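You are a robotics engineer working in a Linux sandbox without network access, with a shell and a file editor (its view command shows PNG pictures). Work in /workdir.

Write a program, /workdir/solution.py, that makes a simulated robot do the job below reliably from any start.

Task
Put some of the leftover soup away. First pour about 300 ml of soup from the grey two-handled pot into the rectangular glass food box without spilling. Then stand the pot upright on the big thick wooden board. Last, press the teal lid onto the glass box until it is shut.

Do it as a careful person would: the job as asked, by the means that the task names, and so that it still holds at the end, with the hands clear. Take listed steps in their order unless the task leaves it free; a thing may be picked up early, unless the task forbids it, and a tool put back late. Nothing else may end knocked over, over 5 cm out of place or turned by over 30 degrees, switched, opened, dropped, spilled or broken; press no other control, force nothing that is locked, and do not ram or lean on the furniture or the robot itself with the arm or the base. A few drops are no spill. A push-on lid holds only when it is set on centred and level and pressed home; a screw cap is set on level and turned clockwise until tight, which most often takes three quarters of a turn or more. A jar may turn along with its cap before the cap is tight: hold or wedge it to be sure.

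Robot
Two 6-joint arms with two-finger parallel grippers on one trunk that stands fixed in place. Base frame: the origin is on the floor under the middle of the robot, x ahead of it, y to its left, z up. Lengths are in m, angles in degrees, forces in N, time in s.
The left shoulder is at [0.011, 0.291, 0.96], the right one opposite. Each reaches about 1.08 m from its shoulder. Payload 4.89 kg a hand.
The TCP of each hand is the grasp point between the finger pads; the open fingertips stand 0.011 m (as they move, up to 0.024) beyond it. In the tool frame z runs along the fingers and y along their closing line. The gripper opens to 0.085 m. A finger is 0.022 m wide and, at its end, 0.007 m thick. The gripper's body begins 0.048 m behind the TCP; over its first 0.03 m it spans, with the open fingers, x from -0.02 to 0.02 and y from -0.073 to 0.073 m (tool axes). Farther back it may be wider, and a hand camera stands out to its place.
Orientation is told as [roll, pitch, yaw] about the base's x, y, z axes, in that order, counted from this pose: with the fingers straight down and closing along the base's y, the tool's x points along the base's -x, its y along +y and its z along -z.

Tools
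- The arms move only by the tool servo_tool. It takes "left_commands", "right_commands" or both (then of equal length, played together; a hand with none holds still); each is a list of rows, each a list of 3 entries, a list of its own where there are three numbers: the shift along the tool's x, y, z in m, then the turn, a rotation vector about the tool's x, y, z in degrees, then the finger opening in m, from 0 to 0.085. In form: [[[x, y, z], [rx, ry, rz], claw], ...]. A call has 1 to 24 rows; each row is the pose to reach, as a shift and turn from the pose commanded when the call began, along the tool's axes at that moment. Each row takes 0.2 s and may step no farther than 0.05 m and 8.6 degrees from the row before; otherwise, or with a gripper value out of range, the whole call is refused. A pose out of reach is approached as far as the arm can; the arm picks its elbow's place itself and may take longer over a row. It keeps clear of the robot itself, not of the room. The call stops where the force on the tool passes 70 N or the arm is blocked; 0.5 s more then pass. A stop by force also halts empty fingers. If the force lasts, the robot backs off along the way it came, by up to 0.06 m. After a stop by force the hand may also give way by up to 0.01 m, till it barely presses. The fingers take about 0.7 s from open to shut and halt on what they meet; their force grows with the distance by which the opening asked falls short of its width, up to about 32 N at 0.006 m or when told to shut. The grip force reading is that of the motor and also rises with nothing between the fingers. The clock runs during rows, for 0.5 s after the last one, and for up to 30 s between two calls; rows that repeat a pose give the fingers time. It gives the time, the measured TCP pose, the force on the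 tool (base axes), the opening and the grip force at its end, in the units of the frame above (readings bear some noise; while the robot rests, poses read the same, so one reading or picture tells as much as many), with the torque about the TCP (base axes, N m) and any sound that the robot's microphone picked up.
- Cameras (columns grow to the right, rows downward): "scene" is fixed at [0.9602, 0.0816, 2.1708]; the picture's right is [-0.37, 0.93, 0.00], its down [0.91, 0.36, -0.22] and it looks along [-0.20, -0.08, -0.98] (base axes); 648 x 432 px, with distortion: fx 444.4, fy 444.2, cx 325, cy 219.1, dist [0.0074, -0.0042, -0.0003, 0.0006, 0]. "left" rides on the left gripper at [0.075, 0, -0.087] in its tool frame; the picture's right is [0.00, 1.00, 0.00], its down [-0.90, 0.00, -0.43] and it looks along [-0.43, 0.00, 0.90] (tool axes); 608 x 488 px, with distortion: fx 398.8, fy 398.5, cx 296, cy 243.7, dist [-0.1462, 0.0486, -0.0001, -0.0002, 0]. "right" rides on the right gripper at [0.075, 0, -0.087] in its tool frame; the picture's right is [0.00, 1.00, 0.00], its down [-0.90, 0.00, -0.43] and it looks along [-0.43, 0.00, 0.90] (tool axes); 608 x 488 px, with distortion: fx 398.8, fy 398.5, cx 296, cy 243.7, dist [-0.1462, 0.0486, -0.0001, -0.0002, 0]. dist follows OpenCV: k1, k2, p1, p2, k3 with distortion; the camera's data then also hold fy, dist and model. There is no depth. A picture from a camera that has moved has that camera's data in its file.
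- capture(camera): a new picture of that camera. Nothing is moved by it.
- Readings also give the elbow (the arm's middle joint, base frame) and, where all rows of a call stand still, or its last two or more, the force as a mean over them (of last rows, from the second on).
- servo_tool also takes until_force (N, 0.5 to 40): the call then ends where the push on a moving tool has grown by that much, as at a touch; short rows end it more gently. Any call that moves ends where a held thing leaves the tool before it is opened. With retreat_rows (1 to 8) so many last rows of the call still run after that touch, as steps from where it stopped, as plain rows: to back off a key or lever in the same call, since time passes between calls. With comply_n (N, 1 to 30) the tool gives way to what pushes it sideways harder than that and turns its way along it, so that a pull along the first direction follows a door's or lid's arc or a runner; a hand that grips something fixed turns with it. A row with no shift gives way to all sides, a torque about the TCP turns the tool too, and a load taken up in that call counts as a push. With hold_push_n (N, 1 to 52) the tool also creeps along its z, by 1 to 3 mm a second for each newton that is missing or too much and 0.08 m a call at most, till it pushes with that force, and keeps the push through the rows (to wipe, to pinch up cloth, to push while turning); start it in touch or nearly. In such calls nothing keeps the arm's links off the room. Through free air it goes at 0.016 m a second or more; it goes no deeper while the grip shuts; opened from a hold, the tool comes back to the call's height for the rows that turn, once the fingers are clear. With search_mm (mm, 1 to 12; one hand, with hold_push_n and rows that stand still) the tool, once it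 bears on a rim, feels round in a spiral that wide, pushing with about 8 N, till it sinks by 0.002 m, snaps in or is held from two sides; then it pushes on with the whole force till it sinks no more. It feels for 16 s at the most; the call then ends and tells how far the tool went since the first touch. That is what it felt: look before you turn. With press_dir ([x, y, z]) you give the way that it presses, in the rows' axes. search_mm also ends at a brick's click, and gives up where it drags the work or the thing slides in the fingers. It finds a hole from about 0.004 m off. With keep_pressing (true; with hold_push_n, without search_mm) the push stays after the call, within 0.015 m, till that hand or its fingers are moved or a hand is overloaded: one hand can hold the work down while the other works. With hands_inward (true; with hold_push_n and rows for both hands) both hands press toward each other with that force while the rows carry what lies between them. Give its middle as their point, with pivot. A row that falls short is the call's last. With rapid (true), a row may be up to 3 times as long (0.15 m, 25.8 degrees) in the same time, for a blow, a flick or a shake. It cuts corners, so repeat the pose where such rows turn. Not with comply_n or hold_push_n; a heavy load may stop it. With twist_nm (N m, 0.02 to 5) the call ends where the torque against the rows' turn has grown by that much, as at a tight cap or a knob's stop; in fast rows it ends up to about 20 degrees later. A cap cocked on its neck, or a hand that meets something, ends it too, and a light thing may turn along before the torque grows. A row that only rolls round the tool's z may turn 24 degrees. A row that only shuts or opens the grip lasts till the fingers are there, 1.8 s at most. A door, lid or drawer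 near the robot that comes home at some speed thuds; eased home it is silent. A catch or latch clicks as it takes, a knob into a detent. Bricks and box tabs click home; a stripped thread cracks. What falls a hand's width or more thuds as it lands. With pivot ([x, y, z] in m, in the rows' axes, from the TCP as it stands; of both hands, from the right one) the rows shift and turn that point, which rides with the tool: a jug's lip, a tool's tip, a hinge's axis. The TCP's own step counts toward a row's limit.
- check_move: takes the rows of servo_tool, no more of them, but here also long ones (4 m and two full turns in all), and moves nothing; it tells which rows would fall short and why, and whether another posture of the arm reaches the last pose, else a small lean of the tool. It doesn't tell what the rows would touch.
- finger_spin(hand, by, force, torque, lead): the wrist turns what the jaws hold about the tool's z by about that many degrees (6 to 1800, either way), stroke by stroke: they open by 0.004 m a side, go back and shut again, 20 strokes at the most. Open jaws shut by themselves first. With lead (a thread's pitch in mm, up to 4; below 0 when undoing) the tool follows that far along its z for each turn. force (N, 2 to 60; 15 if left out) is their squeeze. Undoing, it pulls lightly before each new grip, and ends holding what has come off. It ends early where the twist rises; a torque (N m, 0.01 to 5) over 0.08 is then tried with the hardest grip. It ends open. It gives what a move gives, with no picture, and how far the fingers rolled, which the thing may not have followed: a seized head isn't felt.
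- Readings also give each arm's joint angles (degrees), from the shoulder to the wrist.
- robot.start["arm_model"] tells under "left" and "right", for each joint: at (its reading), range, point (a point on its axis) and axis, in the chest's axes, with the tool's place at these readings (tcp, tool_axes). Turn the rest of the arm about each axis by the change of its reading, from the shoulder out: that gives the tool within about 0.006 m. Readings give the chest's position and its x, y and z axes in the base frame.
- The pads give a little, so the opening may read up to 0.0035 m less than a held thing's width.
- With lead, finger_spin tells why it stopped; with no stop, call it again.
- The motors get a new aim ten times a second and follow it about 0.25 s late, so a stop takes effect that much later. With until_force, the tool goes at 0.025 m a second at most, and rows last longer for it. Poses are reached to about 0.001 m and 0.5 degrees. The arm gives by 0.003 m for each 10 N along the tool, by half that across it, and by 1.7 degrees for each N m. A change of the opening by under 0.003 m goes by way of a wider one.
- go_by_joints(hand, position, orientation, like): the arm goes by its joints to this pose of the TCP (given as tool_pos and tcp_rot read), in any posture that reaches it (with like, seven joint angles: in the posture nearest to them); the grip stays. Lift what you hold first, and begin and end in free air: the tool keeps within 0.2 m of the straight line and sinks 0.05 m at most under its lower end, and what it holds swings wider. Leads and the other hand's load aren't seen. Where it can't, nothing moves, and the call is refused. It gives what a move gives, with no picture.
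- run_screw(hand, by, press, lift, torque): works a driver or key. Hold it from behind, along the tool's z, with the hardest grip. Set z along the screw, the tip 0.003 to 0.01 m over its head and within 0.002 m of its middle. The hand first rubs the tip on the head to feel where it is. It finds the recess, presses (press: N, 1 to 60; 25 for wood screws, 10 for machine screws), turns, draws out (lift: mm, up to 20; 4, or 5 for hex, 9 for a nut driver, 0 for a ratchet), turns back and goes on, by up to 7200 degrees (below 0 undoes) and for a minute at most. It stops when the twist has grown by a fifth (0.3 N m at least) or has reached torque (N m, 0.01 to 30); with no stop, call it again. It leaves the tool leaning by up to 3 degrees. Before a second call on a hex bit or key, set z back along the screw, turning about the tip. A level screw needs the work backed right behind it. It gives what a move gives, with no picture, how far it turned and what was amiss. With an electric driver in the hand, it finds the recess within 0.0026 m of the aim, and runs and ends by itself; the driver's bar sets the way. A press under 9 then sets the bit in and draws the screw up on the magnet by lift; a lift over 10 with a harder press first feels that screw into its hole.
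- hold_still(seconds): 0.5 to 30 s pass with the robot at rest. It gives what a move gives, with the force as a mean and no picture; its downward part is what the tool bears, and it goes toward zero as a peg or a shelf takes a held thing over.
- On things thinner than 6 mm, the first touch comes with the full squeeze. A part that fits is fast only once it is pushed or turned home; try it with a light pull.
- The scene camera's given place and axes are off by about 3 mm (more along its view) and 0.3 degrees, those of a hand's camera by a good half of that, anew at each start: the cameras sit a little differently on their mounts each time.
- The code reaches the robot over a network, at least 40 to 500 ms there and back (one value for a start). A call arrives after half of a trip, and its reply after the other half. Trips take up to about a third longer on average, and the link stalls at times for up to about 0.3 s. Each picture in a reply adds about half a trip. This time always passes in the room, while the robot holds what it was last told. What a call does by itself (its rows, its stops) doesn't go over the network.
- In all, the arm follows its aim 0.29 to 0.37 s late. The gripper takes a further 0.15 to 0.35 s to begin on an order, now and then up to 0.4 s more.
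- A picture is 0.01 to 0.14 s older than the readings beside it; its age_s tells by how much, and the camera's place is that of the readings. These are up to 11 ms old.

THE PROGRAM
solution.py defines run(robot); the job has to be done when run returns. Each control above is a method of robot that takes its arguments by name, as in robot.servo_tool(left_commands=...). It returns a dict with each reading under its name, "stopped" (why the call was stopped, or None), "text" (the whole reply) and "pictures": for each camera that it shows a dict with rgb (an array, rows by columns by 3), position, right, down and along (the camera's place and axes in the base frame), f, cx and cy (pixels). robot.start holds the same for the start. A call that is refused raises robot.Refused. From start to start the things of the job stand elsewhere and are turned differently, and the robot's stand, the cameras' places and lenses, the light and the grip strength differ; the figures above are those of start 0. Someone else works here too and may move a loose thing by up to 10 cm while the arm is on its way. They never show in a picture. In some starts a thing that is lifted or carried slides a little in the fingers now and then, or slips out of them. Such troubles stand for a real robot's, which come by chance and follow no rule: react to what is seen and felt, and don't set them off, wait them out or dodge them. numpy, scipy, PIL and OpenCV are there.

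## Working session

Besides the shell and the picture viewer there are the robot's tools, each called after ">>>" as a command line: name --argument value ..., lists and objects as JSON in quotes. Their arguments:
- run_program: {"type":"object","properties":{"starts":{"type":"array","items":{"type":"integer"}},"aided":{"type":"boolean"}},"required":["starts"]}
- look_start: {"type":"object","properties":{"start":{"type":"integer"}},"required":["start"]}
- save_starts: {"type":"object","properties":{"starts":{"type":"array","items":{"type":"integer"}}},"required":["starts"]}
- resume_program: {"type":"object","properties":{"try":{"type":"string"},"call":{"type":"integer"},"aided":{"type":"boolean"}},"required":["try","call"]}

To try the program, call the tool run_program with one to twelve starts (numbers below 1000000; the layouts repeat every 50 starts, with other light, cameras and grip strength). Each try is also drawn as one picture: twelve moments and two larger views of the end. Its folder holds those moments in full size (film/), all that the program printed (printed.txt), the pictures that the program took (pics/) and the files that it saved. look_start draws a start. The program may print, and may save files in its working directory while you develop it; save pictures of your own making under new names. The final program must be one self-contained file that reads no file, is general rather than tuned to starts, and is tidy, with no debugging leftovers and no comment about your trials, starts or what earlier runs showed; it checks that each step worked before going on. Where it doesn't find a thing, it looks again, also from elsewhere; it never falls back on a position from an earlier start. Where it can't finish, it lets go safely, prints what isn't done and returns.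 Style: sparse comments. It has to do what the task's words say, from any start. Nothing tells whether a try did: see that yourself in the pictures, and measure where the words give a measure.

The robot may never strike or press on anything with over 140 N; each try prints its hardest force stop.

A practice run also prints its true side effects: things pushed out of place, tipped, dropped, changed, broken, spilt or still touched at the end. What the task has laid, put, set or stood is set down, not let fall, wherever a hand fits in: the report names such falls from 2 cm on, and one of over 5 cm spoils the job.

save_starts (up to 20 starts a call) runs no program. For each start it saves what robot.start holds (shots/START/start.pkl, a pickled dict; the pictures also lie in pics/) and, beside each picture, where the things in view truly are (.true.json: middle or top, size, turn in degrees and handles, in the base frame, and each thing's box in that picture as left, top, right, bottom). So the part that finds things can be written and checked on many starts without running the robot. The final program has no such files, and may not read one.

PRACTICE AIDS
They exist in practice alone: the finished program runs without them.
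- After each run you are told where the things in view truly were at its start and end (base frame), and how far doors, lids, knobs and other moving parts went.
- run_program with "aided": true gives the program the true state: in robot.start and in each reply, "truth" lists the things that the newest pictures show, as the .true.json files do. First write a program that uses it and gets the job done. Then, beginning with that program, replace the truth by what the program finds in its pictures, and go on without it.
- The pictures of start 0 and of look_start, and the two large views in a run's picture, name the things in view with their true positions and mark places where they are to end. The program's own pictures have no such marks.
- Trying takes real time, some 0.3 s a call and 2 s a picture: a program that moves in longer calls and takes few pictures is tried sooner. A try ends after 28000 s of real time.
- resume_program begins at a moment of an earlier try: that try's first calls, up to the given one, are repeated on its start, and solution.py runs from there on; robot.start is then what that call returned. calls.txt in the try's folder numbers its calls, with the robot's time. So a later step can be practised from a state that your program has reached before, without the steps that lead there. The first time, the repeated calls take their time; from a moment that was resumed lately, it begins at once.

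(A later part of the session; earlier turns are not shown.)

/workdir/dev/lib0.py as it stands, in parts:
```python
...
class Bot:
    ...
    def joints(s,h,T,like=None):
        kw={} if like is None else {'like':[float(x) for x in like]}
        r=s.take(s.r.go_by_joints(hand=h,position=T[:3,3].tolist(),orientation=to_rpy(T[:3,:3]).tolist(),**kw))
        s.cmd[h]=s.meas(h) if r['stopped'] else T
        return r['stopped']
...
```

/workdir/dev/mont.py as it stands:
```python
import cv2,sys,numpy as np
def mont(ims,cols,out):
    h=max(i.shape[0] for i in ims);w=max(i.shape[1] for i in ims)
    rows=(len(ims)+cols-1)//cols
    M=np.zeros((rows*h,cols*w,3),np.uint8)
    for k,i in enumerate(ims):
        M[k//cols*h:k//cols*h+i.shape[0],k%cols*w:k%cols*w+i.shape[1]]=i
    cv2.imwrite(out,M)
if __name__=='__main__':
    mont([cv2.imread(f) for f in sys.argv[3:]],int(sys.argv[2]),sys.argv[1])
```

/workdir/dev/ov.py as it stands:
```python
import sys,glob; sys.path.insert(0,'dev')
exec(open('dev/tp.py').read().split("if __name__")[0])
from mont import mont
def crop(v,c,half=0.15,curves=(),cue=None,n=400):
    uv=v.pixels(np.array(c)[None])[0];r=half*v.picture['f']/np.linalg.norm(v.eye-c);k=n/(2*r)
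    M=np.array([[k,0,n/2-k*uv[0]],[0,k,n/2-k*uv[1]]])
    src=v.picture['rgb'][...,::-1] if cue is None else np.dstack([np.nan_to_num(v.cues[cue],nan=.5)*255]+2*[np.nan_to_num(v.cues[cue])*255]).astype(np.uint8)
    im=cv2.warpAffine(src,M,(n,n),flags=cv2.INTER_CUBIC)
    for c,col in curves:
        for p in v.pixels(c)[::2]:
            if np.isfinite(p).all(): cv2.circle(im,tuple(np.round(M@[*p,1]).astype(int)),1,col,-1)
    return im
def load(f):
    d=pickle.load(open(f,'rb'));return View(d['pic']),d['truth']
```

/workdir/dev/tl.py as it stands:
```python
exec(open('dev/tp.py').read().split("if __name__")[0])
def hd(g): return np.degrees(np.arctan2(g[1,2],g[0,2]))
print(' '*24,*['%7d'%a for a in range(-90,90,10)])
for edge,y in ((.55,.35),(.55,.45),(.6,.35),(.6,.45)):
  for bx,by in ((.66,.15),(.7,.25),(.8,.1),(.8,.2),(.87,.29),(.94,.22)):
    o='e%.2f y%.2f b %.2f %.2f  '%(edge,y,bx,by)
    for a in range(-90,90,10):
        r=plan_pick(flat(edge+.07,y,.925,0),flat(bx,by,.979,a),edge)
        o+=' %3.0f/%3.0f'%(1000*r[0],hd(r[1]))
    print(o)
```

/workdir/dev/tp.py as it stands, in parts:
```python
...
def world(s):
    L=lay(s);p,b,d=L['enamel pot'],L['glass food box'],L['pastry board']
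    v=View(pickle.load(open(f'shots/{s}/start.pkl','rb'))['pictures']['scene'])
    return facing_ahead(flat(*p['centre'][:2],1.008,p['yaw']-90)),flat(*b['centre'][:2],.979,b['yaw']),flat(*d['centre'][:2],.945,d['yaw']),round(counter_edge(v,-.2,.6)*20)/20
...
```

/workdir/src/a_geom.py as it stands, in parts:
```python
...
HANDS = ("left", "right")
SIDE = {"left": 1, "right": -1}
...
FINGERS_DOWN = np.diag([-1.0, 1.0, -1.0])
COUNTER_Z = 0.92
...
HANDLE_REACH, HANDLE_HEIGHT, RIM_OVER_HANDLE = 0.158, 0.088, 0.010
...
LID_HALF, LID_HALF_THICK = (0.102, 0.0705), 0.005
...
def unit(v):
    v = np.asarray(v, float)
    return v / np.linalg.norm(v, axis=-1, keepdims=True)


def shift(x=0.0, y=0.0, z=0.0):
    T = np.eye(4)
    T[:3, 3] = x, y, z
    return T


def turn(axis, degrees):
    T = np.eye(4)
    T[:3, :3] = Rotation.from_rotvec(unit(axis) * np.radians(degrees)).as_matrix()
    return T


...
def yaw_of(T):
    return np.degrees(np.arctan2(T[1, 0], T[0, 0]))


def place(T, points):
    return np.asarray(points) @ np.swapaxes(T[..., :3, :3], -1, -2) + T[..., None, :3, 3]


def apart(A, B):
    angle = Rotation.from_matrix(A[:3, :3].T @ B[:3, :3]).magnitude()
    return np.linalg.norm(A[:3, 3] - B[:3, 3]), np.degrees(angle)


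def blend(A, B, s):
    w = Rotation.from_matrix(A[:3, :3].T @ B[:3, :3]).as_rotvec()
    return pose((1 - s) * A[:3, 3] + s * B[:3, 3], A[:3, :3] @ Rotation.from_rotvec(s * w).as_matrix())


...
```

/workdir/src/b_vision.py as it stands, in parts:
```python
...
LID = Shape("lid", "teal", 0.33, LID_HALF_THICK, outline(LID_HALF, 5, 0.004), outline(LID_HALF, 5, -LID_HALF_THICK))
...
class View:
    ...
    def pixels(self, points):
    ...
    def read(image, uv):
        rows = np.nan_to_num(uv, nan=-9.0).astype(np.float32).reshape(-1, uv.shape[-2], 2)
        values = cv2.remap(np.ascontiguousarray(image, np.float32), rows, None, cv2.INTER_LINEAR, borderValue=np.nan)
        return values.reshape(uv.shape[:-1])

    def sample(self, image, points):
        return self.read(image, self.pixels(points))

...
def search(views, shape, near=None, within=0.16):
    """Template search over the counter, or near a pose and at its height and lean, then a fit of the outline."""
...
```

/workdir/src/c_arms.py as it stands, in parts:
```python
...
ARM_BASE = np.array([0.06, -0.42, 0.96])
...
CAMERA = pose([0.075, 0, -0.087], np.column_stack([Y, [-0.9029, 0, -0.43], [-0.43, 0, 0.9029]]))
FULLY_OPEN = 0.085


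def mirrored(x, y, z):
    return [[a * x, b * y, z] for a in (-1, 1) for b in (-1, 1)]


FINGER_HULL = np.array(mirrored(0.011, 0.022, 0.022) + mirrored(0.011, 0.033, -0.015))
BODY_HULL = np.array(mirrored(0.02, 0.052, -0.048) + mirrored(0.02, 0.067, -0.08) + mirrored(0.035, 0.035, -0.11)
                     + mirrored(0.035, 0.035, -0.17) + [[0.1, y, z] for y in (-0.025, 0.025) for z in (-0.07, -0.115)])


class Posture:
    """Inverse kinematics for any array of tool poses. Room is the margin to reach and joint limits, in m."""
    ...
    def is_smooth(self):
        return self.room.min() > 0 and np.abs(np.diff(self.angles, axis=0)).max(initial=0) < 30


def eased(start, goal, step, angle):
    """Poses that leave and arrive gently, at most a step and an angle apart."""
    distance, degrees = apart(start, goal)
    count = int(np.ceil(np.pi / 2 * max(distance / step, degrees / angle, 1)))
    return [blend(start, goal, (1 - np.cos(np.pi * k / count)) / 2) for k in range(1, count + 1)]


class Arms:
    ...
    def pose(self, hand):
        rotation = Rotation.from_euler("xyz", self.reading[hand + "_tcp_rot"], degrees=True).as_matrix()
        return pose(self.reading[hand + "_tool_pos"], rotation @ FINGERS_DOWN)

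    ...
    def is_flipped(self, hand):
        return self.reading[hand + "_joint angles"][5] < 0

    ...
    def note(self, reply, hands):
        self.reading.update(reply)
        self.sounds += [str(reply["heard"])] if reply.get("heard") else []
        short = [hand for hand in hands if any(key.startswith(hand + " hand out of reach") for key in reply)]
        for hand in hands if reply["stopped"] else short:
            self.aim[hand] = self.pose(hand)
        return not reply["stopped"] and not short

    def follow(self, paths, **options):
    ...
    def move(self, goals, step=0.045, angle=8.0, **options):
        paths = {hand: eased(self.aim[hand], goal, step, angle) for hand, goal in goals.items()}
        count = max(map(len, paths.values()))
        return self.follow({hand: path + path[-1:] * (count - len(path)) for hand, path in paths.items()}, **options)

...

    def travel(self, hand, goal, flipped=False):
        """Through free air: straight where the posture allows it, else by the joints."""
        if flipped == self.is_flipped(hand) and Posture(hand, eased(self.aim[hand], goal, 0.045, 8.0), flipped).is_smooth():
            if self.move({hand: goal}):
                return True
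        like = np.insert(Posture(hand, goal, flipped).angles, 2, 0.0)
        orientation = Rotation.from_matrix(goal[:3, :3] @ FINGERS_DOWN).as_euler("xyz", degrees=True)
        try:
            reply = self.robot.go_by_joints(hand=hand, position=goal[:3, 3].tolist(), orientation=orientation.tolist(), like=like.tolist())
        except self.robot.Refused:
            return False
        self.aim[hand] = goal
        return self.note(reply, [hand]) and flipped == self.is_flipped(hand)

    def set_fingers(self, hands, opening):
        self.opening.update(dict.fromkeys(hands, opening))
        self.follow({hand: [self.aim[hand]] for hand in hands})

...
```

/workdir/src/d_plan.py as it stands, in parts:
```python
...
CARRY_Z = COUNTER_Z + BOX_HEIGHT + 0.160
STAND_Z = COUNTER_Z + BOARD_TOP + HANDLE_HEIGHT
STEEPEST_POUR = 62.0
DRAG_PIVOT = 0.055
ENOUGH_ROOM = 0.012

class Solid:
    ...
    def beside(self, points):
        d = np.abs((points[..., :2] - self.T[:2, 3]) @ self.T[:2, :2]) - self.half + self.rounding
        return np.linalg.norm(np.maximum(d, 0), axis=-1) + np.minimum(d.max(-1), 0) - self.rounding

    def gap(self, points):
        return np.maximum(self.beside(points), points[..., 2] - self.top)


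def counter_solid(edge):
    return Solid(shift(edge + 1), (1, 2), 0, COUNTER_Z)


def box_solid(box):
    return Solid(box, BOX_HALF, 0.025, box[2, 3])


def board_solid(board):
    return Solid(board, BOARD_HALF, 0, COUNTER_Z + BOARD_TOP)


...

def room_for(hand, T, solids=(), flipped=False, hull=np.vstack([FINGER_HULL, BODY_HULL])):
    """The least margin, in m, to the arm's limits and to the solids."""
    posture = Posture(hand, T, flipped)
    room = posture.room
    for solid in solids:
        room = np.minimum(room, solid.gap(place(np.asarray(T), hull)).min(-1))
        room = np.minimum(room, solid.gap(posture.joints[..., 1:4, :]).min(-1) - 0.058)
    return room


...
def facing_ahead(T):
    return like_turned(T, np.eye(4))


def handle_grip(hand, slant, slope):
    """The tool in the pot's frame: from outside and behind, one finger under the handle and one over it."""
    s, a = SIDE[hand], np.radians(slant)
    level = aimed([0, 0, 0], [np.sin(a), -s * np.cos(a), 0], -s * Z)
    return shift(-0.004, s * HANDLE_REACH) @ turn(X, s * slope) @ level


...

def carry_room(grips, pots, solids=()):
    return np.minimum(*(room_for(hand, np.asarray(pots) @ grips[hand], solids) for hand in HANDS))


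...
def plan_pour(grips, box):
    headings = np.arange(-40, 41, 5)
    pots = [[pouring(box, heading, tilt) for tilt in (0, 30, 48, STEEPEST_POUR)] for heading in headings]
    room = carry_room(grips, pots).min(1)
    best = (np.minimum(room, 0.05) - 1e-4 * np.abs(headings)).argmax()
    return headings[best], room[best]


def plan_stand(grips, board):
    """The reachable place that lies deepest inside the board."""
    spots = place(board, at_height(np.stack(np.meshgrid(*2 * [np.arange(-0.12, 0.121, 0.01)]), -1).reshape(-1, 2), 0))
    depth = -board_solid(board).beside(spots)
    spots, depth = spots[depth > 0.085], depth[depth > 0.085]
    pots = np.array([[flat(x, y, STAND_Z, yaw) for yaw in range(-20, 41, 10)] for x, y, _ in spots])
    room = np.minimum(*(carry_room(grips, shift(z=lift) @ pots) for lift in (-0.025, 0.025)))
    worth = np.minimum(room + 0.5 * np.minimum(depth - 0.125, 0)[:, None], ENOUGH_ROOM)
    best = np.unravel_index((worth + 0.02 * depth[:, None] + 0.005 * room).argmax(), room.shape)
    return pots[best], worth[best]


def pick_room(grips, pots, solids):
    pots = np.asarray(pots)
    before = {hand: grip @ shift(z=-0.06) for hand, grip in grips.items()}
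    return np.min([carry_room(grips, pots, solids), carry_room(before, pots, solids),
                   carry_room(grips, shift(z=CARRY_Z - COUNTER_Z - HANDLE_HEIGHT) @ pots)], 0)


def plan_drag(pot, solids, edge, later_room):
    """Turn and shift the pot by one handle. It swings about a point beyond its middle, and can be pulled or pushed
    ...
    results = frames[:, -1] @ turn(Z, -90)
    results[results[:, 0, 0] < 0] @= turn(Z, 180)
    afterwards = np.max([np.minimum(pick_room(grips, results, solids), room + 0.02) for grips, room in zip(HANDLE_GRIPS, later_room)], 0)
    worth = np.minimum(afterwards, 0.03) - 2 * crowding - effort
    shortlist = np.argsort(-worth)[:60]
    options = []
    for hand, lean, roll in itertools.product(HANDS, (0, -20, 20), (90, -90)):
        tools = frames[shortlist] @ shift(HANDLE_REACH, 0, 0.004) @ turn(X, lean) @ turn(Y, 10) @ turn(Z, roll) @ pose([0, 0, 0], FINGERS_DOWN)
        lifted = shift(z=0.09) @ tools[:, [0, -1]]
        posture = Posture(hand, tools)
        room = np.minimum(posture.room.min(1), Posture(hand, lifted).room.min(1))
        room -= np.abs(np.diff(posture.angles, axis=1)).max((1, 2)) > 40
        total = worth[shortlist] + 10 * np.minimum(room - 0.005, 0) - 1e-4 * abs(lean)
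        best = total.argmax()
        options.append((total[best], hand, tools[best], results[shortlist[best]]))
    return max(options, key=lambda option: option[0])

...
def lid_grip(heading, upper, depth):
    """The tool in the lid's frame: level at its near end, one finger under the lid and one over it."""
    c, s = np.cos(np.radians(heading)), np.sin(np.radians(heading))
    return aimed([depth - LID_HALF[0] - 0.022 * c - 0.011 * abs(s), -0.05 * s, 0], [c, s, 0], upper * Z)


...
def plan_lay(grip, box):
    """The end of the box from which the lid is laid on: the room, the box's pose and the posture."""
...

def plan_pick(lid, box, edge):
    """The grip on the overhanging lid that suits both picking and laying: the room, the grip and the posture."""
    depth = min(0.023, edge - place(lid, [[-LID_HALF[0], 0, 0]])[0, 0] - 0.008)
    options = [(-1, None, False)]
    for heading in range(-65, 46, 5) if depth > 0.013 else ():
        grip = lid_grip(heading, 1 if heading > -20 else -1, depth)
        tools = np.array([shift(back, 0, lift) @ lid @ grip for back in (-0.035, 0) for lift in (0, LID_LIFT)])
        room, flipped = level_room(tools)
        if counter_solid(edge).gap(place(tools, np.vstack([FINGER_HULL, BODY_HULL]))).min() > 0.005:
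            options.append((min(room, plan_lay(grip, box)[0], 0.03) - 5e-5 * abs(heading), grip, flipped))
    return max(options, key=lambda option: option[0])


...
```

```bash
cd /workdir && cat > dev/e12.py <<'E'
exec(open('dev/ov.py').read())
import re
ims=[]
for s in (0,3,6,7,8,9,10,17,19):
    log=open(f'runs/016_start{s}/log.txt').read().split('\n')
    i=[k for k,l in enumerate(log) if '> lay' in l][0]
    fs=[f for f in sorted(glob.glob(f'runs/016_start{s}/c*_left.pkl')) if int(f[-12:-9])>[int(m.group(1)) for l in log[:i] for m in [re.search(r'#(\d+)',l)] if m][-1]]
    x,y,z,yaw=map(float,re.search(r'\((.*)\)',log[i]).group(1).split())
    up=1 if 60<yaw<140 else -1
    h=yaw-90 if up==1 else (yaw+90)
    grip=lid_grip(h,up,0.023);grip[:2,3]=x,y
    for f in fs[:2]:
        v,t=load(f);p=v.picture
        cam=pose(p['position'],np.column_stack([p['right'],p['down'],p['along']]))
        held=cam@np.linalg.inv(CAMERA)@np.linalg.inv(grip)
        pts=LID.top[LID.top[:,0]>-0.02]*[0.9,0.9,0]
        A=np.arange(-6,25,2)
        P=np.array([place(held@shift(-0.08)@turn(Y,a)@shift(0.08),pts) for a in A])
        val=v.sample(v.cues['teal'],P)
        print(s,h,np.isfinite(val).sum(1)[3],np.nanmean(val,1).round(1))
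    im=p['rgb'][...,::-1].copy()
    for k,c in ((4,(0,0,255)),(8,(255,0,0))):
        for q in v.pixels(P[k]):
            if np.isfinite(q).all(): cv2.circle(im,tuple(np.round(q).astype(int)),2,c,-1)
    ims.append(cv2.resize(im,None,fx=.6,fy=.6))
mont(ims,5,'dev/m.png')
E
python3 dev/e12.py
```

```text
0 35.0 54 [0.  0.1 0.5 0.5 0.5 0.5 0.1 0.  0.  0.  0.  0.  0.  0.  0.  0. ]
0 35.0 54 [0.  0.1 0.6 0.7 0.9 0.9 0.2 0.  0.  0.  0.  0.  0.  0.  0.  0. ]
3 -55.0 54 [0.1 0.4 0.5 0.5 0.5 0.3 0.  0.  0.  0.  0.  0.  0.  0.  0.  0. ]
3 -55.0 54 [0.1 0.3 0.4 0.4 0.4 0.2 0.  0.  0.  0.  0.  0.  0.  0.  0.  0. ]
6 10.0 54 [0.  0.  0.6 0.7 0.7 0.7 0.2 0.1 0.  0.  0.  0.  0.  0.  0.  0. ]
6 10.0 54 [0.  0.  0.6 0.7 0.7 0.7 0.3 0.  0.  0.  0.  0.  0.  0.  0.  0. ]
7 35.0 54 [0.  0.  0.5 0.5 0.4 0.4 0.2 0.1 0.  0.  0.  0.  0.  0.  0.  0. ]
7 35.0 54 [0.  0.  0.5 0.7 0.8 0.9 0.4 0.1 0.  0.  0.  0.  0.  0.  0.  0. ]
8 25.0 54 [0.  0.  0.5 0.6 0.5 0.4 0.1 0.  0.  0.  0.  0.  0.  0.  0.  0. ]
8 25.0 54 [0.  0.  0.6 0.6 0.6 0.6 0.1 0.  0.  0.  0.  0.  0.  0.  0.  0. ]
9 -55.0 54 [0.  0.4 0.5 0.6 0.6 0.3 0.  0.  0.  0.  0.  0.  0.  0.  0.  0. ]
9 -55.0 54 [0.1 0.2 0.3 0.4 0.4 0.2 0.  0.  0.  0.  0.  0.  0.  0.  0.  0. ]
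10 25.0 54 [0.  0.  0.6 0.6 0.5 0.4 0.1 0.  0.  0.  0.  0.  0.  0.  0.  0. ]
10 25.0 54 [0.  0.  0.6 0.7 0.7 0.6 0.1 0.  0.  0.  0.  0.  0.  0.  0.  0. ]
17 5.0 54 [0.  0.  0.2 0.7 0.7 0.7 0.5 0.1 0.  0.  0.  0.  0.  0.  0.  0. ]
17 5.0 54 [0.  0.  0.3 0.8 0.8 0.9 0.8 0.1 0.  0.  0.  0.  0.  0.  0.  0. ]
19 -10.0 54 [0.  0.3 0.6 0.7 0.7 0.7 0.2 0.  0.  0.  0.  0.  0.  0.  0.  0. ]
19 -10.0 54 [0.1 0.4 0.6 0.9 0.9 0.9 0.3 0.1 0.  0.  0.  0.  0.  0.  0.  0. ]
```

View /workdir/dev/m.png

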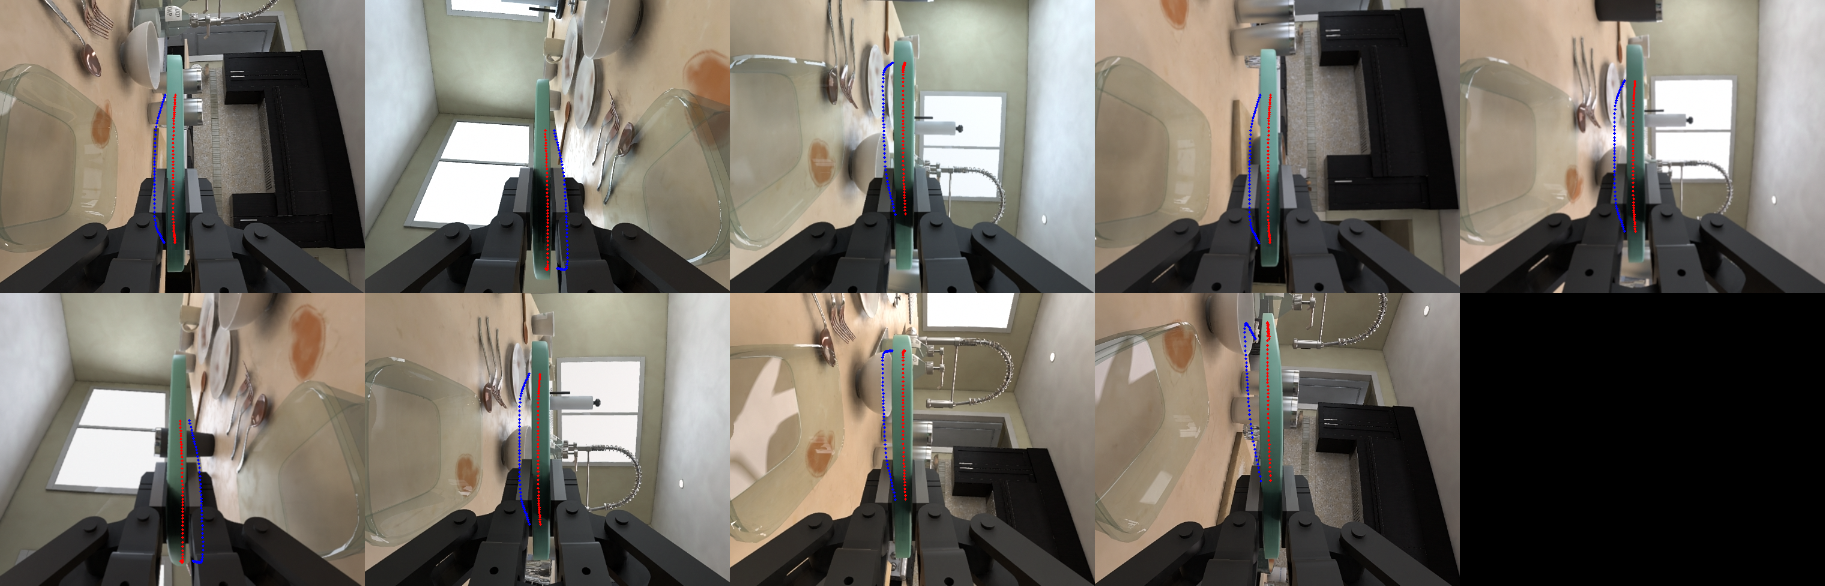

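```bash
cd /workdir && cp -r src dev/src_016 && python3 - <<'E'
def sub(p,a,b):
    s=open(p).read(); assert s.count(a)==1,(p,a,s.count(a)); open(p,'w').write(s.replace(a,b))
p='src/c_arms.py'
sub(p,'''        short = [hand for hand in hands if any(key.startswith(hand + " hand out of reach") for key in reply)]
        for hand in hands if reply["stopped"] else short:
            self.aim[hand] = self.pose(hand)
        return not reply["stopped"] and not short
''','''        arrived = not reply["stopped"] and not any("hand out of reach" in key for key in reply)
        if not arrived:
            self.aim.update({hand: self.pose(hand) for hand in hands})
        return arrived
''')
s=open(p).read()
a=s.index('    def travel(');b=s.index('    def set_fingers')
s=s[:a]+'''    def rise(self, hand, height):
        """Lift a hand, drawing it in toward its shoulder where straight up is out of reach."""
        inward = unit((ARM_BASE * [1, -SIDE[hand], 1] - self.aim[hand][:3, 3]) * [1, 1, 0])
        goals = np.array([shift(*(height * Z + d * inward)) @ self.aim[hand] for d in (0, 0.03, 0.06, 0.1, 0.15, -0.03)])
        return self.move({hand: goals[np.minimum(Posture(hand, goals, self.is_flipped(hand)).room, 0.004).argmax()]})

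    def travel(self, hand, goal, flipped=False, splits=2):
        """Through free air: straight where the posture allows it, else by the joints, in parts if need be."""
        if flipped == self.is_flipped(hand) and Posture(hand, eased(self.aim[hand], goal, 0.045, 8.0), flipped).is_smooth():
            if self.move({hand: goal}):
                return True
        angles = Posture(hand, goal, flipped).angles
        orientation = Rotation.from_matrix(goal[:3, :3] @ FINGERS_DOWN).as_euler("xyz", degrees=True)
        try:
            reply = self.robot.go_by_joints(hand=hand, position=goal[:3, 3].tolist(), orientation=orientation.tolist(),
                                            like=np.insert(angles, 2, 0.0).tolist())
        except self.robot.Refused:
            stops = [(blend(self.aim[hand], goal, share), flip) for share in (0.25, 0.4, 0.5, 0.6, 0.75) for flip in (False, True)]
            stops = [stop for stop in stops if splits and Posture(hand, *stop).room > 0]
            middle = (self.posture(hand).angles + angles) / 2
            stop = min(stops, key=lambda stop: np.abs(Posture(hand, *stop).angles - middle).sum(), default=None)
            return stop is not None and self.travel(hand, *stop, splits - 1) and self.travel(hand, goal, flipped, splits - 1)
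        self.aim[hand] = goal
        return self.note(reply, [hand]) and flipped == self.is_flipped(hand)

'''+s[b:]
open(p,'w').write(s)

p='src/d_plan.py'
sub(p,'''STEEPEST_POUR = 62.0
DRAG_PIVOT = 0.055
''','''PICK_LIFT = CARRY_Z - COUNTER_Z - HANDLE_HEIGHT
BACK_OFF = 0.055
STEEPEST_POUR = 62.0
DRAG_PIVOT, DRAG_LIFT = 0.055, 0.1
''')
sub(p,'''def room_for(hand, T, solids=(), flipped=False, hull=np.vstack([FINGER_HULL, BODY_HULL])):
    """The least margin, in m, to the arm's limits and to the solids."""
    posture = Posture(hand, T, flipped)
    room = posture.room
    for solid in solids:
        room = np.minimum(room, solid.gap(place(np.asarray(T), hull)).min(-1))
        room = np.minimum(room, solid.gap(posture.joints[..., 1:4, :]).min(-1) - 0.058)
    return room
''','''def room_for(hand, T, solids=()):
    """The least margin, in m, to the arm's limits, to the solids and to what lies flat on the counter."""
    posture = Posture(hand, T)
    wrist = posture.joints[..., 1:4, :]
    room = np.minimum(posture.room, counter_solid(0.5).gap(wrist).min(-1) - JOINT_RADIUS - 2 * LID_HALF_THICK)
    for solid in solids:
        room = np.minimum(room, solid.gap(place(np.asarray(T), HAND_HULL)).min(-1))
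        room = np.minimum(room, solid.gap(wrist).min(-1) - JOINT_RADIUS)
    return room
''')
sub(p,'''def carry_room(grips, pots, solids=()):
    return np.minimum(*(room_for(hand, np.asarray(pots) @ grips[hand], solids) for hand in HANDS))
''','''def carry_room(grips, pots, solids=(), back=0.0):
    return np.minimum(*(room_for(hand, np.asarray(pots) @ grips[hand] @ shift(z=-back), solids) for hand in HANDS))
''')
sub(p,'''    room = np.minimum(*(carry_room(grips, shift(z=lift) @ pots) for lift in (-0.025, 0.025)))
''','''    room = np.min([carry_room(grips, shift(z=lift) @ pots, back=back) for lift, back in ((-0.025, 0), (0.025, 0), (0, BACK_OFF))], 0)
''')
sub(p,'''    pots = np.asarray(pots)
    before = {hand: grip @ shift(z=-0.06) for hand, grip in grips.items()}
    return np.min([carry_room(grips, pots, solids), carry_room(before, pots, solids),
                   carry_room(grips, shift(z=CARRY_Z - COUNTER_Z - HANDLE_HEIGHT) @ pots)], 0)
''','''    return np.min([carry_room(grips, shift(z=lift) @ pots, near, back)
                   for lift, near in ((0, solids), (PICK_LIFT, ())) for back in (0, BACK_OFF)], 0)
''')
sub(p,"lifted = shift(z=0.09) @ tools","lifted = shift(z=DRAG_LIFT) @ tools")
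sub(p,"place(tools, np.vstack([FINGER_HULL, BODY_HULL]))","place(tools, HAND_HULL)")
sub(p,'''def plan_pick(lid, box, edge):
    """The grip on the overhanging lid that suits both picking and laying: the room, the grip and the posture."""''','''def plan_pick(lid, box, edge, failed=()):
    """The grip on the overhanging lid that suits both picking and laying: the room, the grip and the posture.
    Grips near a corner are the firmer ones."""''')
sub(p,'''            options.append((min(room, plan_lay(grip, box)[0], 0.03) - 5e-5 * abs(heading), grip, flipped))
    return max(options, key=lambda option: option[0])
''','''            room = min(room, plan_lay(grip, box)[0], 0.02)
            like_failed = sum(apart(grip, other)[1] < 12 for other in failed)
            options.append((room + 3e-4 * min(abs(heading), 35) - 2e-5 * abs(heading) - 0.012 * like_failed, room, grip, flipped))
    return max(options, key=lambda option: option[0])[1:]
''')
sub(p,"options = [(-1, None, False)]","options = [(-1, -1, None, False)]")
p='src/c_arms.py'
sub(p,'''FINGER_HULL = np.array(mirrored(0.011, 0.022, 0.022) + mirrored(0.011, 0.033, -0.015))
BODY_HULL = np.array(mirrored(0.02, 0.052, -0.048) + mirrored(0.02, 0.067, -0.08) + mirrored(0.035, 0.035, -0.11)
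                     + mirrored(0.035, 0.035, -0.17) + [[0.1, y, z] for y in (-0.025, 0.025) for z in (-0.07, -0.115)])
''','''HAND_HULL = np.array(mirrored(0.011, 0.022, 0.022) + mirrored(0.011, 0.033, -0.015) + mirrored(0.02, 0.052, -0.048)
                     + mirrored(0.02, 0.067, -0.08) + mirrored(0.035, 0.035, -0.11) + mirrored(0.035, 0.035, -0.17)
                     + [[0.1, y, z] for y in (-0.025, 0.025) for z in (-0.07, -0.115)])
''')
sub(p,"FULLY_OPEN = 0.085\n","FULLY_OPEN = 0.085\nJOINT_RADIUS = 0.06\n")
E
python3 dev/tp.py | cut -c1-200; python3 dev/tl.py
```

```text
 0 pour   6  37 -21 -23   7  51  56 h 0 | stand 160 160 158 138 150 140 158 | now   33 | drag  28 l [-2.  6.]   2> 20  30  31  38  31  39 -13 -36 0.6 0.5
 1 pour  24  53  -2  -4  20  54  58 h 0 | stand 158 158 150 128 150 140 158 | now   37 | drag  30 l [0. 0.]   1>  0  30  15  29  19  38 -19 -39 0.6 0.5
 2 pour  73  67 100  96  99  67  58 h 0 | stand 188 188 188 188 188 168 130 | now -158 | drag  21 l [4. 2.] -90> 40  17   9  24 -14  13 -11 -24 0.6 0.5
 3 pour -29  -7 -60 -64 -31  27  46 h 0 | stand 158 158 150 128 150 140 158 | now -208 | drag  14 l [-9.  7.]  90> 40  18  20  29  28  22  17  -8 0.6 0.5
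 4 pour  -8  23 -34 -36 -10  42  47 h 0 | stand 160 160 158 130 158 148 160 | now  -76 | drag  26 l [-8. 12.]  64> 30  40  32  58  56  39 -11 -34 0.6 0.5
 5 pour  76  77 105  94  92  62  60 h 0 | stand 138 138 130 108 128 128 128 | now -265 | drag  28 r [-3. -5.] -90>-40  34  -7  34 -48  21 -49 -50 0.6 0.5
 6 pour  46  64  14   8  38  85  91 h 0 | stand 170 170 168 148 168 158 170 | now -194 | drag  19 l [6. 2.] -90> 40  14   9  24 -64  13 -19 -39 0.6 0.5
 7 pour  78  83 108  93 116  92  84 h 0 | stand 188 188 188 188 188 158 168 | now -148 | drag -22 r [9. 0.] -90>-30   8 -12  10  19  -4 -51 -46 0.6 0.5
 8 pour  72  66  92  91  98  72  56 h 0 | stand 188 188 180 160 180 128 128 | now -104 | drag  28 l [-3.  8.]  76> 40  35  29  33  16  34 -21 -38 0.6 0.5
 9 pour  60  76  28  25  58  94  91 h 0 | stand 188 188 188 170 188 138 130 | now -119 | drag  25 l [2. 4.]  87> 40  18  21  29  16  22 -16 -42 0.6 0.5
10 pour  78  81  54  52  68  96  81 h 0 | stand 188 188 188 188 188 148 140 | now -114 | drag  28 l [-2.  7.]  84> 40  31  29  29  33  29 -23 -50 0.6 0.5
11 pour  -0  23 -32 -35  -0  52  56 h 0 | stand 168 160 158 138 158 148 158 | now -215 | drag  25 l [-13.  13.]  83> 30  42  34  58  56  47  -9 -33 0.6 0.5
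12 pour  78  81  73  71  87  97  82 h 0 | stand 188 188 180 158 180 128 188 | now -173 | drag  11 r [ 9. -2.]  90>-40   8  10  11 -78  17 -52 -77 0.6 0.5
13 pour  12  35 -20 -22  12  60  66 h 0 | stand 158 158 150 128 150 140 158 | now    7 | drag  18 l [-3.  5.]   3> 30  18   9  27 -36  22 -38 -62 0.6 0.5
14 pour  81  88 103  93 118 102  91 h 0 | stand 138 138 130 108 128 128 128 | now  -23 | drag  29 r [ 2. -2.] -62>-30  25 -21  33  -8   9 -64 -86 0.6 0.5
15 pour  71  63  99  97  85  48  52 h 0 | stand 188 188 188 178 188 138 130 | now -143 | drag  25 r [ 6. -2.] -90>-40  27   5  29  -9  17 -54 -70 0.6 0.5
16 pour -54 -28 -85 -87 -51   0  20 h 0 | stand 170 170 168 140 168 150 168 | now  -64 | drag   9 l [-3.  5.]  70> 40  20  23  29  27  22  11  -8 0.6 0.5
17 pour -45 -14 -73 -76 -40   6  25 h 0 | stand 188 188 188 188 188 148 158 | now -180 | drag   5 l [2. 3.]  72> 40 -51   9 -41 -132  15 -20 -46 0.6 0.5
18 pour  71  58  94  96  89  57  62 h 0 | stand 188 188 180 158 180 128 188 | now -203 | drag  28 r [-4. -4.] -81>-40  27  10  34 -40  17 -52 -77 0.6 0.5
19 pour  40  56   8   5  40  75  91 h 0 | stand 188 188 188 170 188 130 130 | now -348 | drag   2 r [ 2. -2.] -89>-20   1 -24   9 -31  -4 -65 -64 0.6 0.5
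20 pour  76  93  43  38  60 111  91 h 0 | stand 188 188 188 188 188 128 150 | now -143 | drag  16 r [10. -1.]  90> 30  17   9  24  -4  13 -28 -54 0.6 0.5
21 pour  87  99  68  62  85 111  91 h 0 | stand 140 140 138 118 138 128 138 | now -276 | drag  22 r [-12. -10.] -90>-10  13  13  27  19  23 -20 -40 0.6 0.5
22 pour  15  42 -16 -18  18  64  67 h 0 | stand 188 188 188 168 188 130 130 | now -233 | drag  27 l [-5.  9.] -86> 40  31  10  29 -27  30 -31 -57 0.6 0.5
23 pour  54  70  22  20  54  88  88 h 0 | stand 188 188 188 188 188 168 150 | now -220 | drag  25 l [-5.  5.]  79> 40  18   9  27 -57  21 -22 -49 0.6 0.5
24 pour  51  71  19  13  44  92  91 h 0 | stand 178 178 170 150 170 160 178 | now -223 | drag  25 l [-2.  8.] -88> 40  18   9  27 -29  22 -19 -38 0.6 0.5
25 pour  -2  27 -31 -33   1  47  59 h 0 | stand 160 160 158 138 158 140 158 | now -165 | drag  25 l [-10.  12.] -78> 20  35  31  41  37  39 -14 -36 0.6 0.5
26 pour  91 105  69  63  87 111  91 h 0 | stand 178 178 170 158 170 150 128 | now -149 | drag  21 l [0. 5.] -90> 40  18   9  27  28  22  11  -4 0.6 0.5
27 pour  97 114 112  95 130 109  91 h 0 | stand 178 168 168 150 168 140 158 | now -206 | drag  16 r [10. -1.]  90>-20   8 -22  10  24  -4 -37 -40 0.6 0.5
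28 pour  17  48 -10 -12  17  60  66 h 0 | stand 130 130 128  98 128 130 128 | now -276 | drag  28 l [-3.  7.]  81> 40 -42  11 -30 -122  32 -19 -39 0.6 0.5
29 pour  78  81 107  93 110  84  81 h 0 | stand 188 188 188 170 188 138 130 | now -132 | drag  18 l [8. 0.]  90> 40  17   9  24 -40  13 -18 -39 0.6 0.5
30 pour  71  62  99  97  87  51  47 h 0 | stand 188 188 180 160 180 128 128 | now -173 | drag  26 r [ 6. -2.]  90>-40  27  10  30 -51  17 -20 -28 0.6 0.5
31 pour  71  63  98  97  95  66  72 h 0 | stand 188 188 188 178 188 130 140 | now -161 | drag  17 r [11. -0.]  90>-40   1  10   8 -83  26 -41 -40 0.6 0.5
32 pour  73  67 102  95  78  55  54 h 0 | stand 168 160 158 140 158 130 150 | now  -77 | drag  24 r [ 4. -3.]  75>-40  27  -4  31 -28  17 -58 -66 0.6 0.5
33 pour  -7  26 -32 -36  -7  46  48 h 0 | stand 188 188 188 188 188 138 128 | now -157 | drag  17 l [-3. 14.]  90> 20  28  21  29  28  31 -17 -38 0.6 0.5
34 pour  87 108  55  47  75 111  91 h 0 | stand 160 160 158 138 158 130 150 | now -176 | drag  25 l [-1.  4.] -90> 40  18   9  26  17  19   5  -0 0.6 0.5
35 pour  71  61  98  98  83  50  56 h 0 | stand 138 138 130 100 130 130 130 | now -123 | drag  29 r [ 2. -3.] -81>-40  27  -5  34 -15  17 -59 -82 0.6 0.5
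36 pour  78  81 107  93 101  74  73 h 0 | stand 188 188 188 188 188 128  88 | now -133 | drag  22 l [4. 3.]  90> 40  17   9  24 -11  13  -9 -12 0.6 0.5
37 pour  71  59  62  65  71  59  65 h 0 | stand 188 188 180 158 180 128 188 | now  -83 | drag  29 l [-1.  4.]  72> 40  31  11  29 -18  30 -28 -54 0.6 0.5
38 pour  52  71  20  13  44  93  91 h 0 | stand 138 130 128 108 128 128 140 | now -133 | drag  28 l [-3.  8.]  75> 40  33  12  31 -17  32 -15 -18 0.6 0.5
39 pour  81  89  48  45  63 107  91 h 0 | stand 180 180 178 150 178 120 180 | now -172 | drag  14 l [-4.  4.]  90> 40  18   9  27  28  22   6  -6 0.6 0.5
                             -90     -80     -70     -60     -50     -40     -30     -20     -10       0      10      20      30      40      50      60      70      80
e0.55 y0.35 b 0.66 0.15    16/ 10  20/ 30  20/-55  20/-55  20/-55  20/-55  20/-55  20/-65  20/ 25  20/-55  20/-55  20/-55  20/-55  20/-55  20/-55  20/-55  20/-60  20/ 15
e0.55 y0.35 b 0.70 0.25    20/ 15  10/ 35  20/ 30  20/-55  20/-55  20/-55  20/-55  20/-55  20/-65  20/ 25  20/-55  20/-55  20/-55  20/-55  20/-55  20/-55  20/-55  20/-60
e0.55 y0.35 b 0.80 0.10    20/ 30  20/ 30  20/ 30  20/ 30  20/-55  20/-55  20/-65  20/ 30  20/-55  20/-55  20/-55  20/-55  20/-55  20/-55  20/-55  20/-55  20/-55  20/-65
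e0.55 y0.35 b 0.80 0.20    12/-65  20/ 30  20/ 30  20/ 30  20/-55  20/-55  20/-55  20/-65  20/ 30  20/-55  20/-55  20/-55  20/-55  20/-55  20/-55  20/-55  20/-55  20/-60
e0.55 y0.35 b 0.87 0.29    20/-60  15/ 30  20/ 30  20/ 30  20/ 30  20/ 30  20/-55  20/-60  20/ 30  20/ 30  20/-55  20/-55  20/-55  20/-55  20/-55  20/-55  20/-55  20/-55
e0.55 y0.35 b 0.94 0.22    20/-65  20/ 30  20/ 30  20/ 30  20/ 30  20/ 30  20/ 30  20/-65  20/ 30  20/-55  20/-55  20/-55  20/-55  20/-55  20/-55  20/-55  20/-55  20/-55
e0.55 y0.45 b 0.66 0.15    20/ 40  20/ 35  20/ 35  20/ 35  20/ 35  20/ 35  20/ 35  20/ 35  20/-45  20/-45  20/-45  20/-45  20/-45  20/ 35  20/ 35  20/ 35  20/-60  10/-65
e0.55 y0.45 b 0.70 0.25    12/ 45  20/ 40  20/ 35  20/ 35  20/ 35  20/ 35  20/ 35  20/ 35  20/ 35  20/-45  20/-45  20/-45  20/-45  20/-45  20/ 35  20/ 35  20/ 35  20/-60
e0.55 y0.45 b 0.80 0.10    20/ 35  20/ 35  20/ 35  20/ 35  20/ 35  20/ 35  20/ 35  20/ 35  20/-45  20/-45  20/-45  20/-45  20/-45  20/-45  20/-45  20/-45  20/-55  20/ 40
e0.55 y0.45 b 0.80 0.20    20/ 40  20/ 35  20/ 35  20/ 35  20/ 35  20/ 35  20/ 35  20/ 35  20/ 35  20/-45  20/-45  20/-45  20/-45  20/-45  20/-45  20/ 35  20/-50  20/-60
e0.55 y0.45 b 0.87 0.29    20/ 45  20/ 35  20/ 35  20/ 35  20/ 35  20/ 35  20/ 35  20/ 35  20/ 35  20/ 35  20/-45  20/-45  20/-45  20/-45  20/-45  20/-45  20/-45  20/-50
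e0.55 y0.45 b 0.94 0.22    20/ 35  20/ 35  20/ 35  20/ 35  20/ 35  20/ 35  20/ 35  20/ 35  20/ 35  20/-45  20/-45  20/-45  20/-45  20/-45  20/-45  20/-45  20/-45  20/-55
e0.60 y0.35 b 0.66 0.15    20/-30  20/ 35  20/ 35  20/ 35  20/ 35  20/ 35  20/ 35  20/ 35  20/-30  20/-30  20/-60  20/-60  20/-60  20/ 35  20/ 35  20/ 35  20/-60  20/-20
e0.60 y0.35 b 0.70 0.25    20/-20  20/-30  20/ 35  20/ 35  20/ 35  20/ 35  20/ 35  20/ 35  20/ 35  20/-30  20/-30  20/-60  20/-60  20/-60  20/ 35  20/ 35  20/ 35  20/-60
e0.60 y0.35 b 0.80 0.10    20/ 35  20/ 35  20/ 35  20/ 35  20/ 35  20/ 35  20/ 35  20/ 35  20/-30  20/-60  20/-60  20/-60  20/-60  20/-60  20/-60  20/-60  20/-60  20/-65
e0.60 y0.35 b 0.80 0.20    14/ 35  20/ 35  20/ 35  20/ 35  20/ 35  20/ 35  20/ 35  20/ 35  20/ 35  20/-30  20/-60  20/-60  20/-60  20/-60  20/-60  20/ 35  20/-60  20/-60
e0.60 y0.35 b 0.87 0.29    20/-60  20/ 35  20/ 35  20/ 35  20/ 35  20/ 35  20/ 35  20/ 35  20/ 35  20/ 35  20/-60  20/-60  20/-60  20/-60  20/-60  20/-60  20/-60  20/-60
e0.60 y0.35 b 0.94 0.22    20/ 35  20/ 35  20/ 35  20/ 35  20/ 35  20/ 35  20/ 35  20/ 35  20/ 35  20/-60  20/-60  20/-60  20/-60  20/-60  20/-60  20/-60  20/-60  20/-60
e0.60 y0.45 b 0.66 0.15    20/ 40  20/ 35  20/ 35  20/ 35  20/ 35  20/ 35  20/ 35  20/ 35  20/ 25  20/-50  20/-50  20/-50  20/ 45  20/ 35  20/ 35  20/ 35  20/-60  20/-20
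e0.60 y0.45 b 0.70 0.25    20/-20  20/ 40  20/ 35  20/ 35  20/ 35  20/ 35  20/ 35  20/ 35  20/ 35  20/ 25  20/-50  20/-50  20/-50  20/ 45  20/ 35  20/ 35  20/ 35  20/-60
e0.60 y0.45 b 0.80 0.10    20/ 35  20/ 35  20/ 35  20/ 35  20/ 35  20/ 35  20/ 35  20/ 35  20/-50  20/-50  20/-50  20/-50  20/-50  20/-50  20/-50  20/-50  20/-55  20/ 40
e0.60 y0.45 b 0.80 0.20    20/ 40  20/ 35  20/ 35  20/ 35  20/ 35  20/ 35  20/ 35  20/ 35  20/ 35  20/-50  20/-50  20/-50  20/-50  20/-50  20/ 45  20/ 35  20/-50  20/-60
e0.60 y0.45 b 0.87 0.29    20/ 45  20/ 35  20/ 35  20/ 35  20/ 35  20/ 35  20/ 35  20/ 35  20/ 35  20/ 35  20/-50  20/-50  20/-50  20/-50  20/-50  20/-50  20/-50  20/-50
e0.60 y0.45 b 0.94 0.22    20/ 35  20/ 35  20/ 35  20/ 35  20/ 35  20/ 35  20/ 35  20/ 35  20/ 35  20/-50  20/-50  20/-50  20/-50  20/-50  20/-50  20/-50  20/-50  20/-55
```

```bash
cd /workdir && cat > dev/tq.py <<'E'
exec(open('dev/tp.py').read().split("if __name__")[0])
def mk(L): return [{'left':handle_grip('left',*l),'right':handle_grip('right',*r)} for l,r in L]
def sim(L,pot,box,board,edge):
    global HANDLE_GRIPS
    HANDLE_GRIPS=mk(L);so=[box_solid(box),board_solid(board)]
    P=[plan_pour(g,box)[1] for g in HANDLE_GRIPS];S=[plan_stand(g,board) for g in HANDLE_GRIPS]
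    later=[min(p,q[1]) for p,q in zip(P,S)];o=''
    for attempt in range(6):
        pr=[float(pick_room(g,pot,so)) for g in HANDLE_GRIPS]
        rooms=[min(r,0.015)+min(l-0.01,0) for r,l in zip(pr,later)];b=int(np.argmax(rooms))
        if rooms[b]-min(max(later)-0.01,0)>(0.008 if attempt<3 else 0.002):
            return o+' OK %s pick %.0f pour %.0f stand %.0f/%.0f'%(L[b],1000*pr[b],1000*P[b],1000*S[b][1],-1000*board_solid(board).beside(S[b][0][:3,3]))
        w,h,tools,res=plan_drag(pot,so,edge,later)
        o+=' %s%.0f[%.0f,%.0f]%.0f>%.0f'%(h[0],1000*w,*(100*(res[:2,3]-pot[:2,3])),yaw_of(pot),yaw_of(res));pot=facing_ahead(res)
    return o+' FAIL'
if __name__=='__main__':
    A,B,C,D,E_,F,G=(35,32),(45,30),(35,40),(22,34),(45,40),(55,25),(55,17)
    L=[(A,A),(B,B),(C,C),(D,D),(E_,E_),(A,B),(A,F),(A,G),(C,F),(C,G)]
    for s in range(40): print(s,sim(L,*world(s)))
E
python3 dev/tq.py
```

```text
0  OK ((35, 32), (45, 30)) pick 20 pour 20 stand 12/168
1  OK ((35, 32), (35, 32)) pick 29 pour 24 stand 12/158
2  l21[4,2]-90>40 OK ((35, 32), (35, 32)) pick 17 pour 73 stand 12/188
3  r27[-7,-4]90>-40 OK ((35, 32), (55, 17)) pick 33 pour 13 stand 12/130
4  l26[-8,12]64>30 OK ((45, 30), (45, 30)) pick 32 pour 23 stand 12/160
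5  r28[-3,-5]-90>-40 OK ((35, 32), (35, 32)) pick 34 pour 76 stand 12/138
6  l19[6,2]-90>40 OK ((35, 40), (35, 40)) pick 24 pour 14 stand 12/168
7  r-22[9,0]-90>-30 OK ((22, 34), (22, 34)) pick 19 pour 93 stand 12/188
8  l28[-3,8]76>40 OK ((35, 32), (35, 32)) pick 35 pour 72 stand 12/188
9  l25[2,4]87>40 OK ((35, 32), (35, 32)) pick 18 pour 60 stand 12/188
10  l28[-2,7]84>40 OK ((35, 32), (35, 32)) pick 31 pour 78 stand 12/188
11  l27[-2,7]83>40 OK ((35, 32), (45, 30)) pick 29 pour 14 stand 12/170
12  r11[9,-2]90>-40 OK ((45, 40), (45, 40)) pick 17 pour 87 stand 12/180
13  l18[-3,5]3>30 OK ((35, 32), (35, 32)) pick 18 pour 12 stand 12/158
14  r29[2,-2]-62>-30 OK ((35, 32), (35, 32)) pick 25 pour 81 stand 12/138
15  r25[6,-2]-90>-40 OK ((35, 32), (35, 32)) pick 27 pour 71 stand 12/188
16  r2[2,-4]70>-40 OK ((35, 32), (55, 17)) pick 24 pour -14 stand 12/148
17  r6[-12,-5]72>-40 OK ((35, 32), (55, 17)) pick 25 pour -10 stand 12/188
18  r28[-4,-4]-81>-40 OK ((35, 32), (35, 32)) pick 27 pour 71 stand 12/188
19  r2[2,-2]-89>-20 r9[0,-0]-20>-20 r9[0,0]-20>-20 OK ((35, 40), (35, 40)) pick 9 pour 8 stand 12/188
20  r16[10,-1]90>30 OK ((35, 32), (35, 32)) pick 17 pour 76 stand 12/188
21  r22[-12,-10]-90>-10 OK ((35, 40), (35, 40)) pick 27 pour 68 stand 12/138
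22  l27[-5,9]-86>40 OK ((35, 32), (35, 32)) pick 31 pour 15 stand 12/188
23  l25[-5,5]79>40 OK ((35, 32), (35, 32)) pick 18 pour 54 stand 12/188
24  l25[-2,8]-88>40 OK ((35, 32), (35, 32)) pick 18 pour 51 stand 12/178
25  l26[-3,8]-78>40 OK ((35, 32), (45, 30)) pick 29 pour 13 stand 12/168
26  l21[0,5]-90>40 OK ((35, 32), (35, 32)) pick 18 pour 91 stand 12/178
27  r16[10,-1]90>-20 OK ((22, 34), (22, 34)) pick 24 pour 95 stand 12/150
28  l28[-3,7]81>40 OK ((45, 40), (45, 40)) pick 32 pour 17 stand 12/128
29  l18[8,0]90>40 OK ((35, 32), (35, 32)) pick 17 pour 78 stand 12/188
30  r26[6,-2]90>-40 OK ((35, 32), (35, 32)) pick 27 pour 71 stand 12/188
31  r17[11,-0]90>-40 OK ((45, 40), (45, 40)) pick 26 pour 95 stand 12/188
32  r24[4,-3]75>-40 OK ((35, 32), (35, 32)) pick 27 pour 73 stand 12/168
33  l17[-3,14]90>20 OK ((45, 30), (45, 30)) pick 21 pour 26 stand 12/188
34  l25[-1,4]-90>40 OK ((35, 32), (35, 32)) pick 18 pour 87 stand 12/160
35  r29[2,-3]-81>-40 OK ((35, 32), (35, 32)) pick 27 pour 71 stand 12/138
36  l22[4,3]90>40 OK ((35, 32), (35, 32)) pick 17 pour 78 stand 12/188
37  l29[-1,4]72>40 OK ((35, 32), (35, 32)) pick 31 pour 71 stand 12/188
38  l28[-3,8]75>40 OK ((35, 32), (35, 32)) pick 33 pour 52 stand 12/138
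39  l14[-4,4]90>40 OK ((35, 32), (35, 32)) pick 18 pour 81 stand 12/180
```

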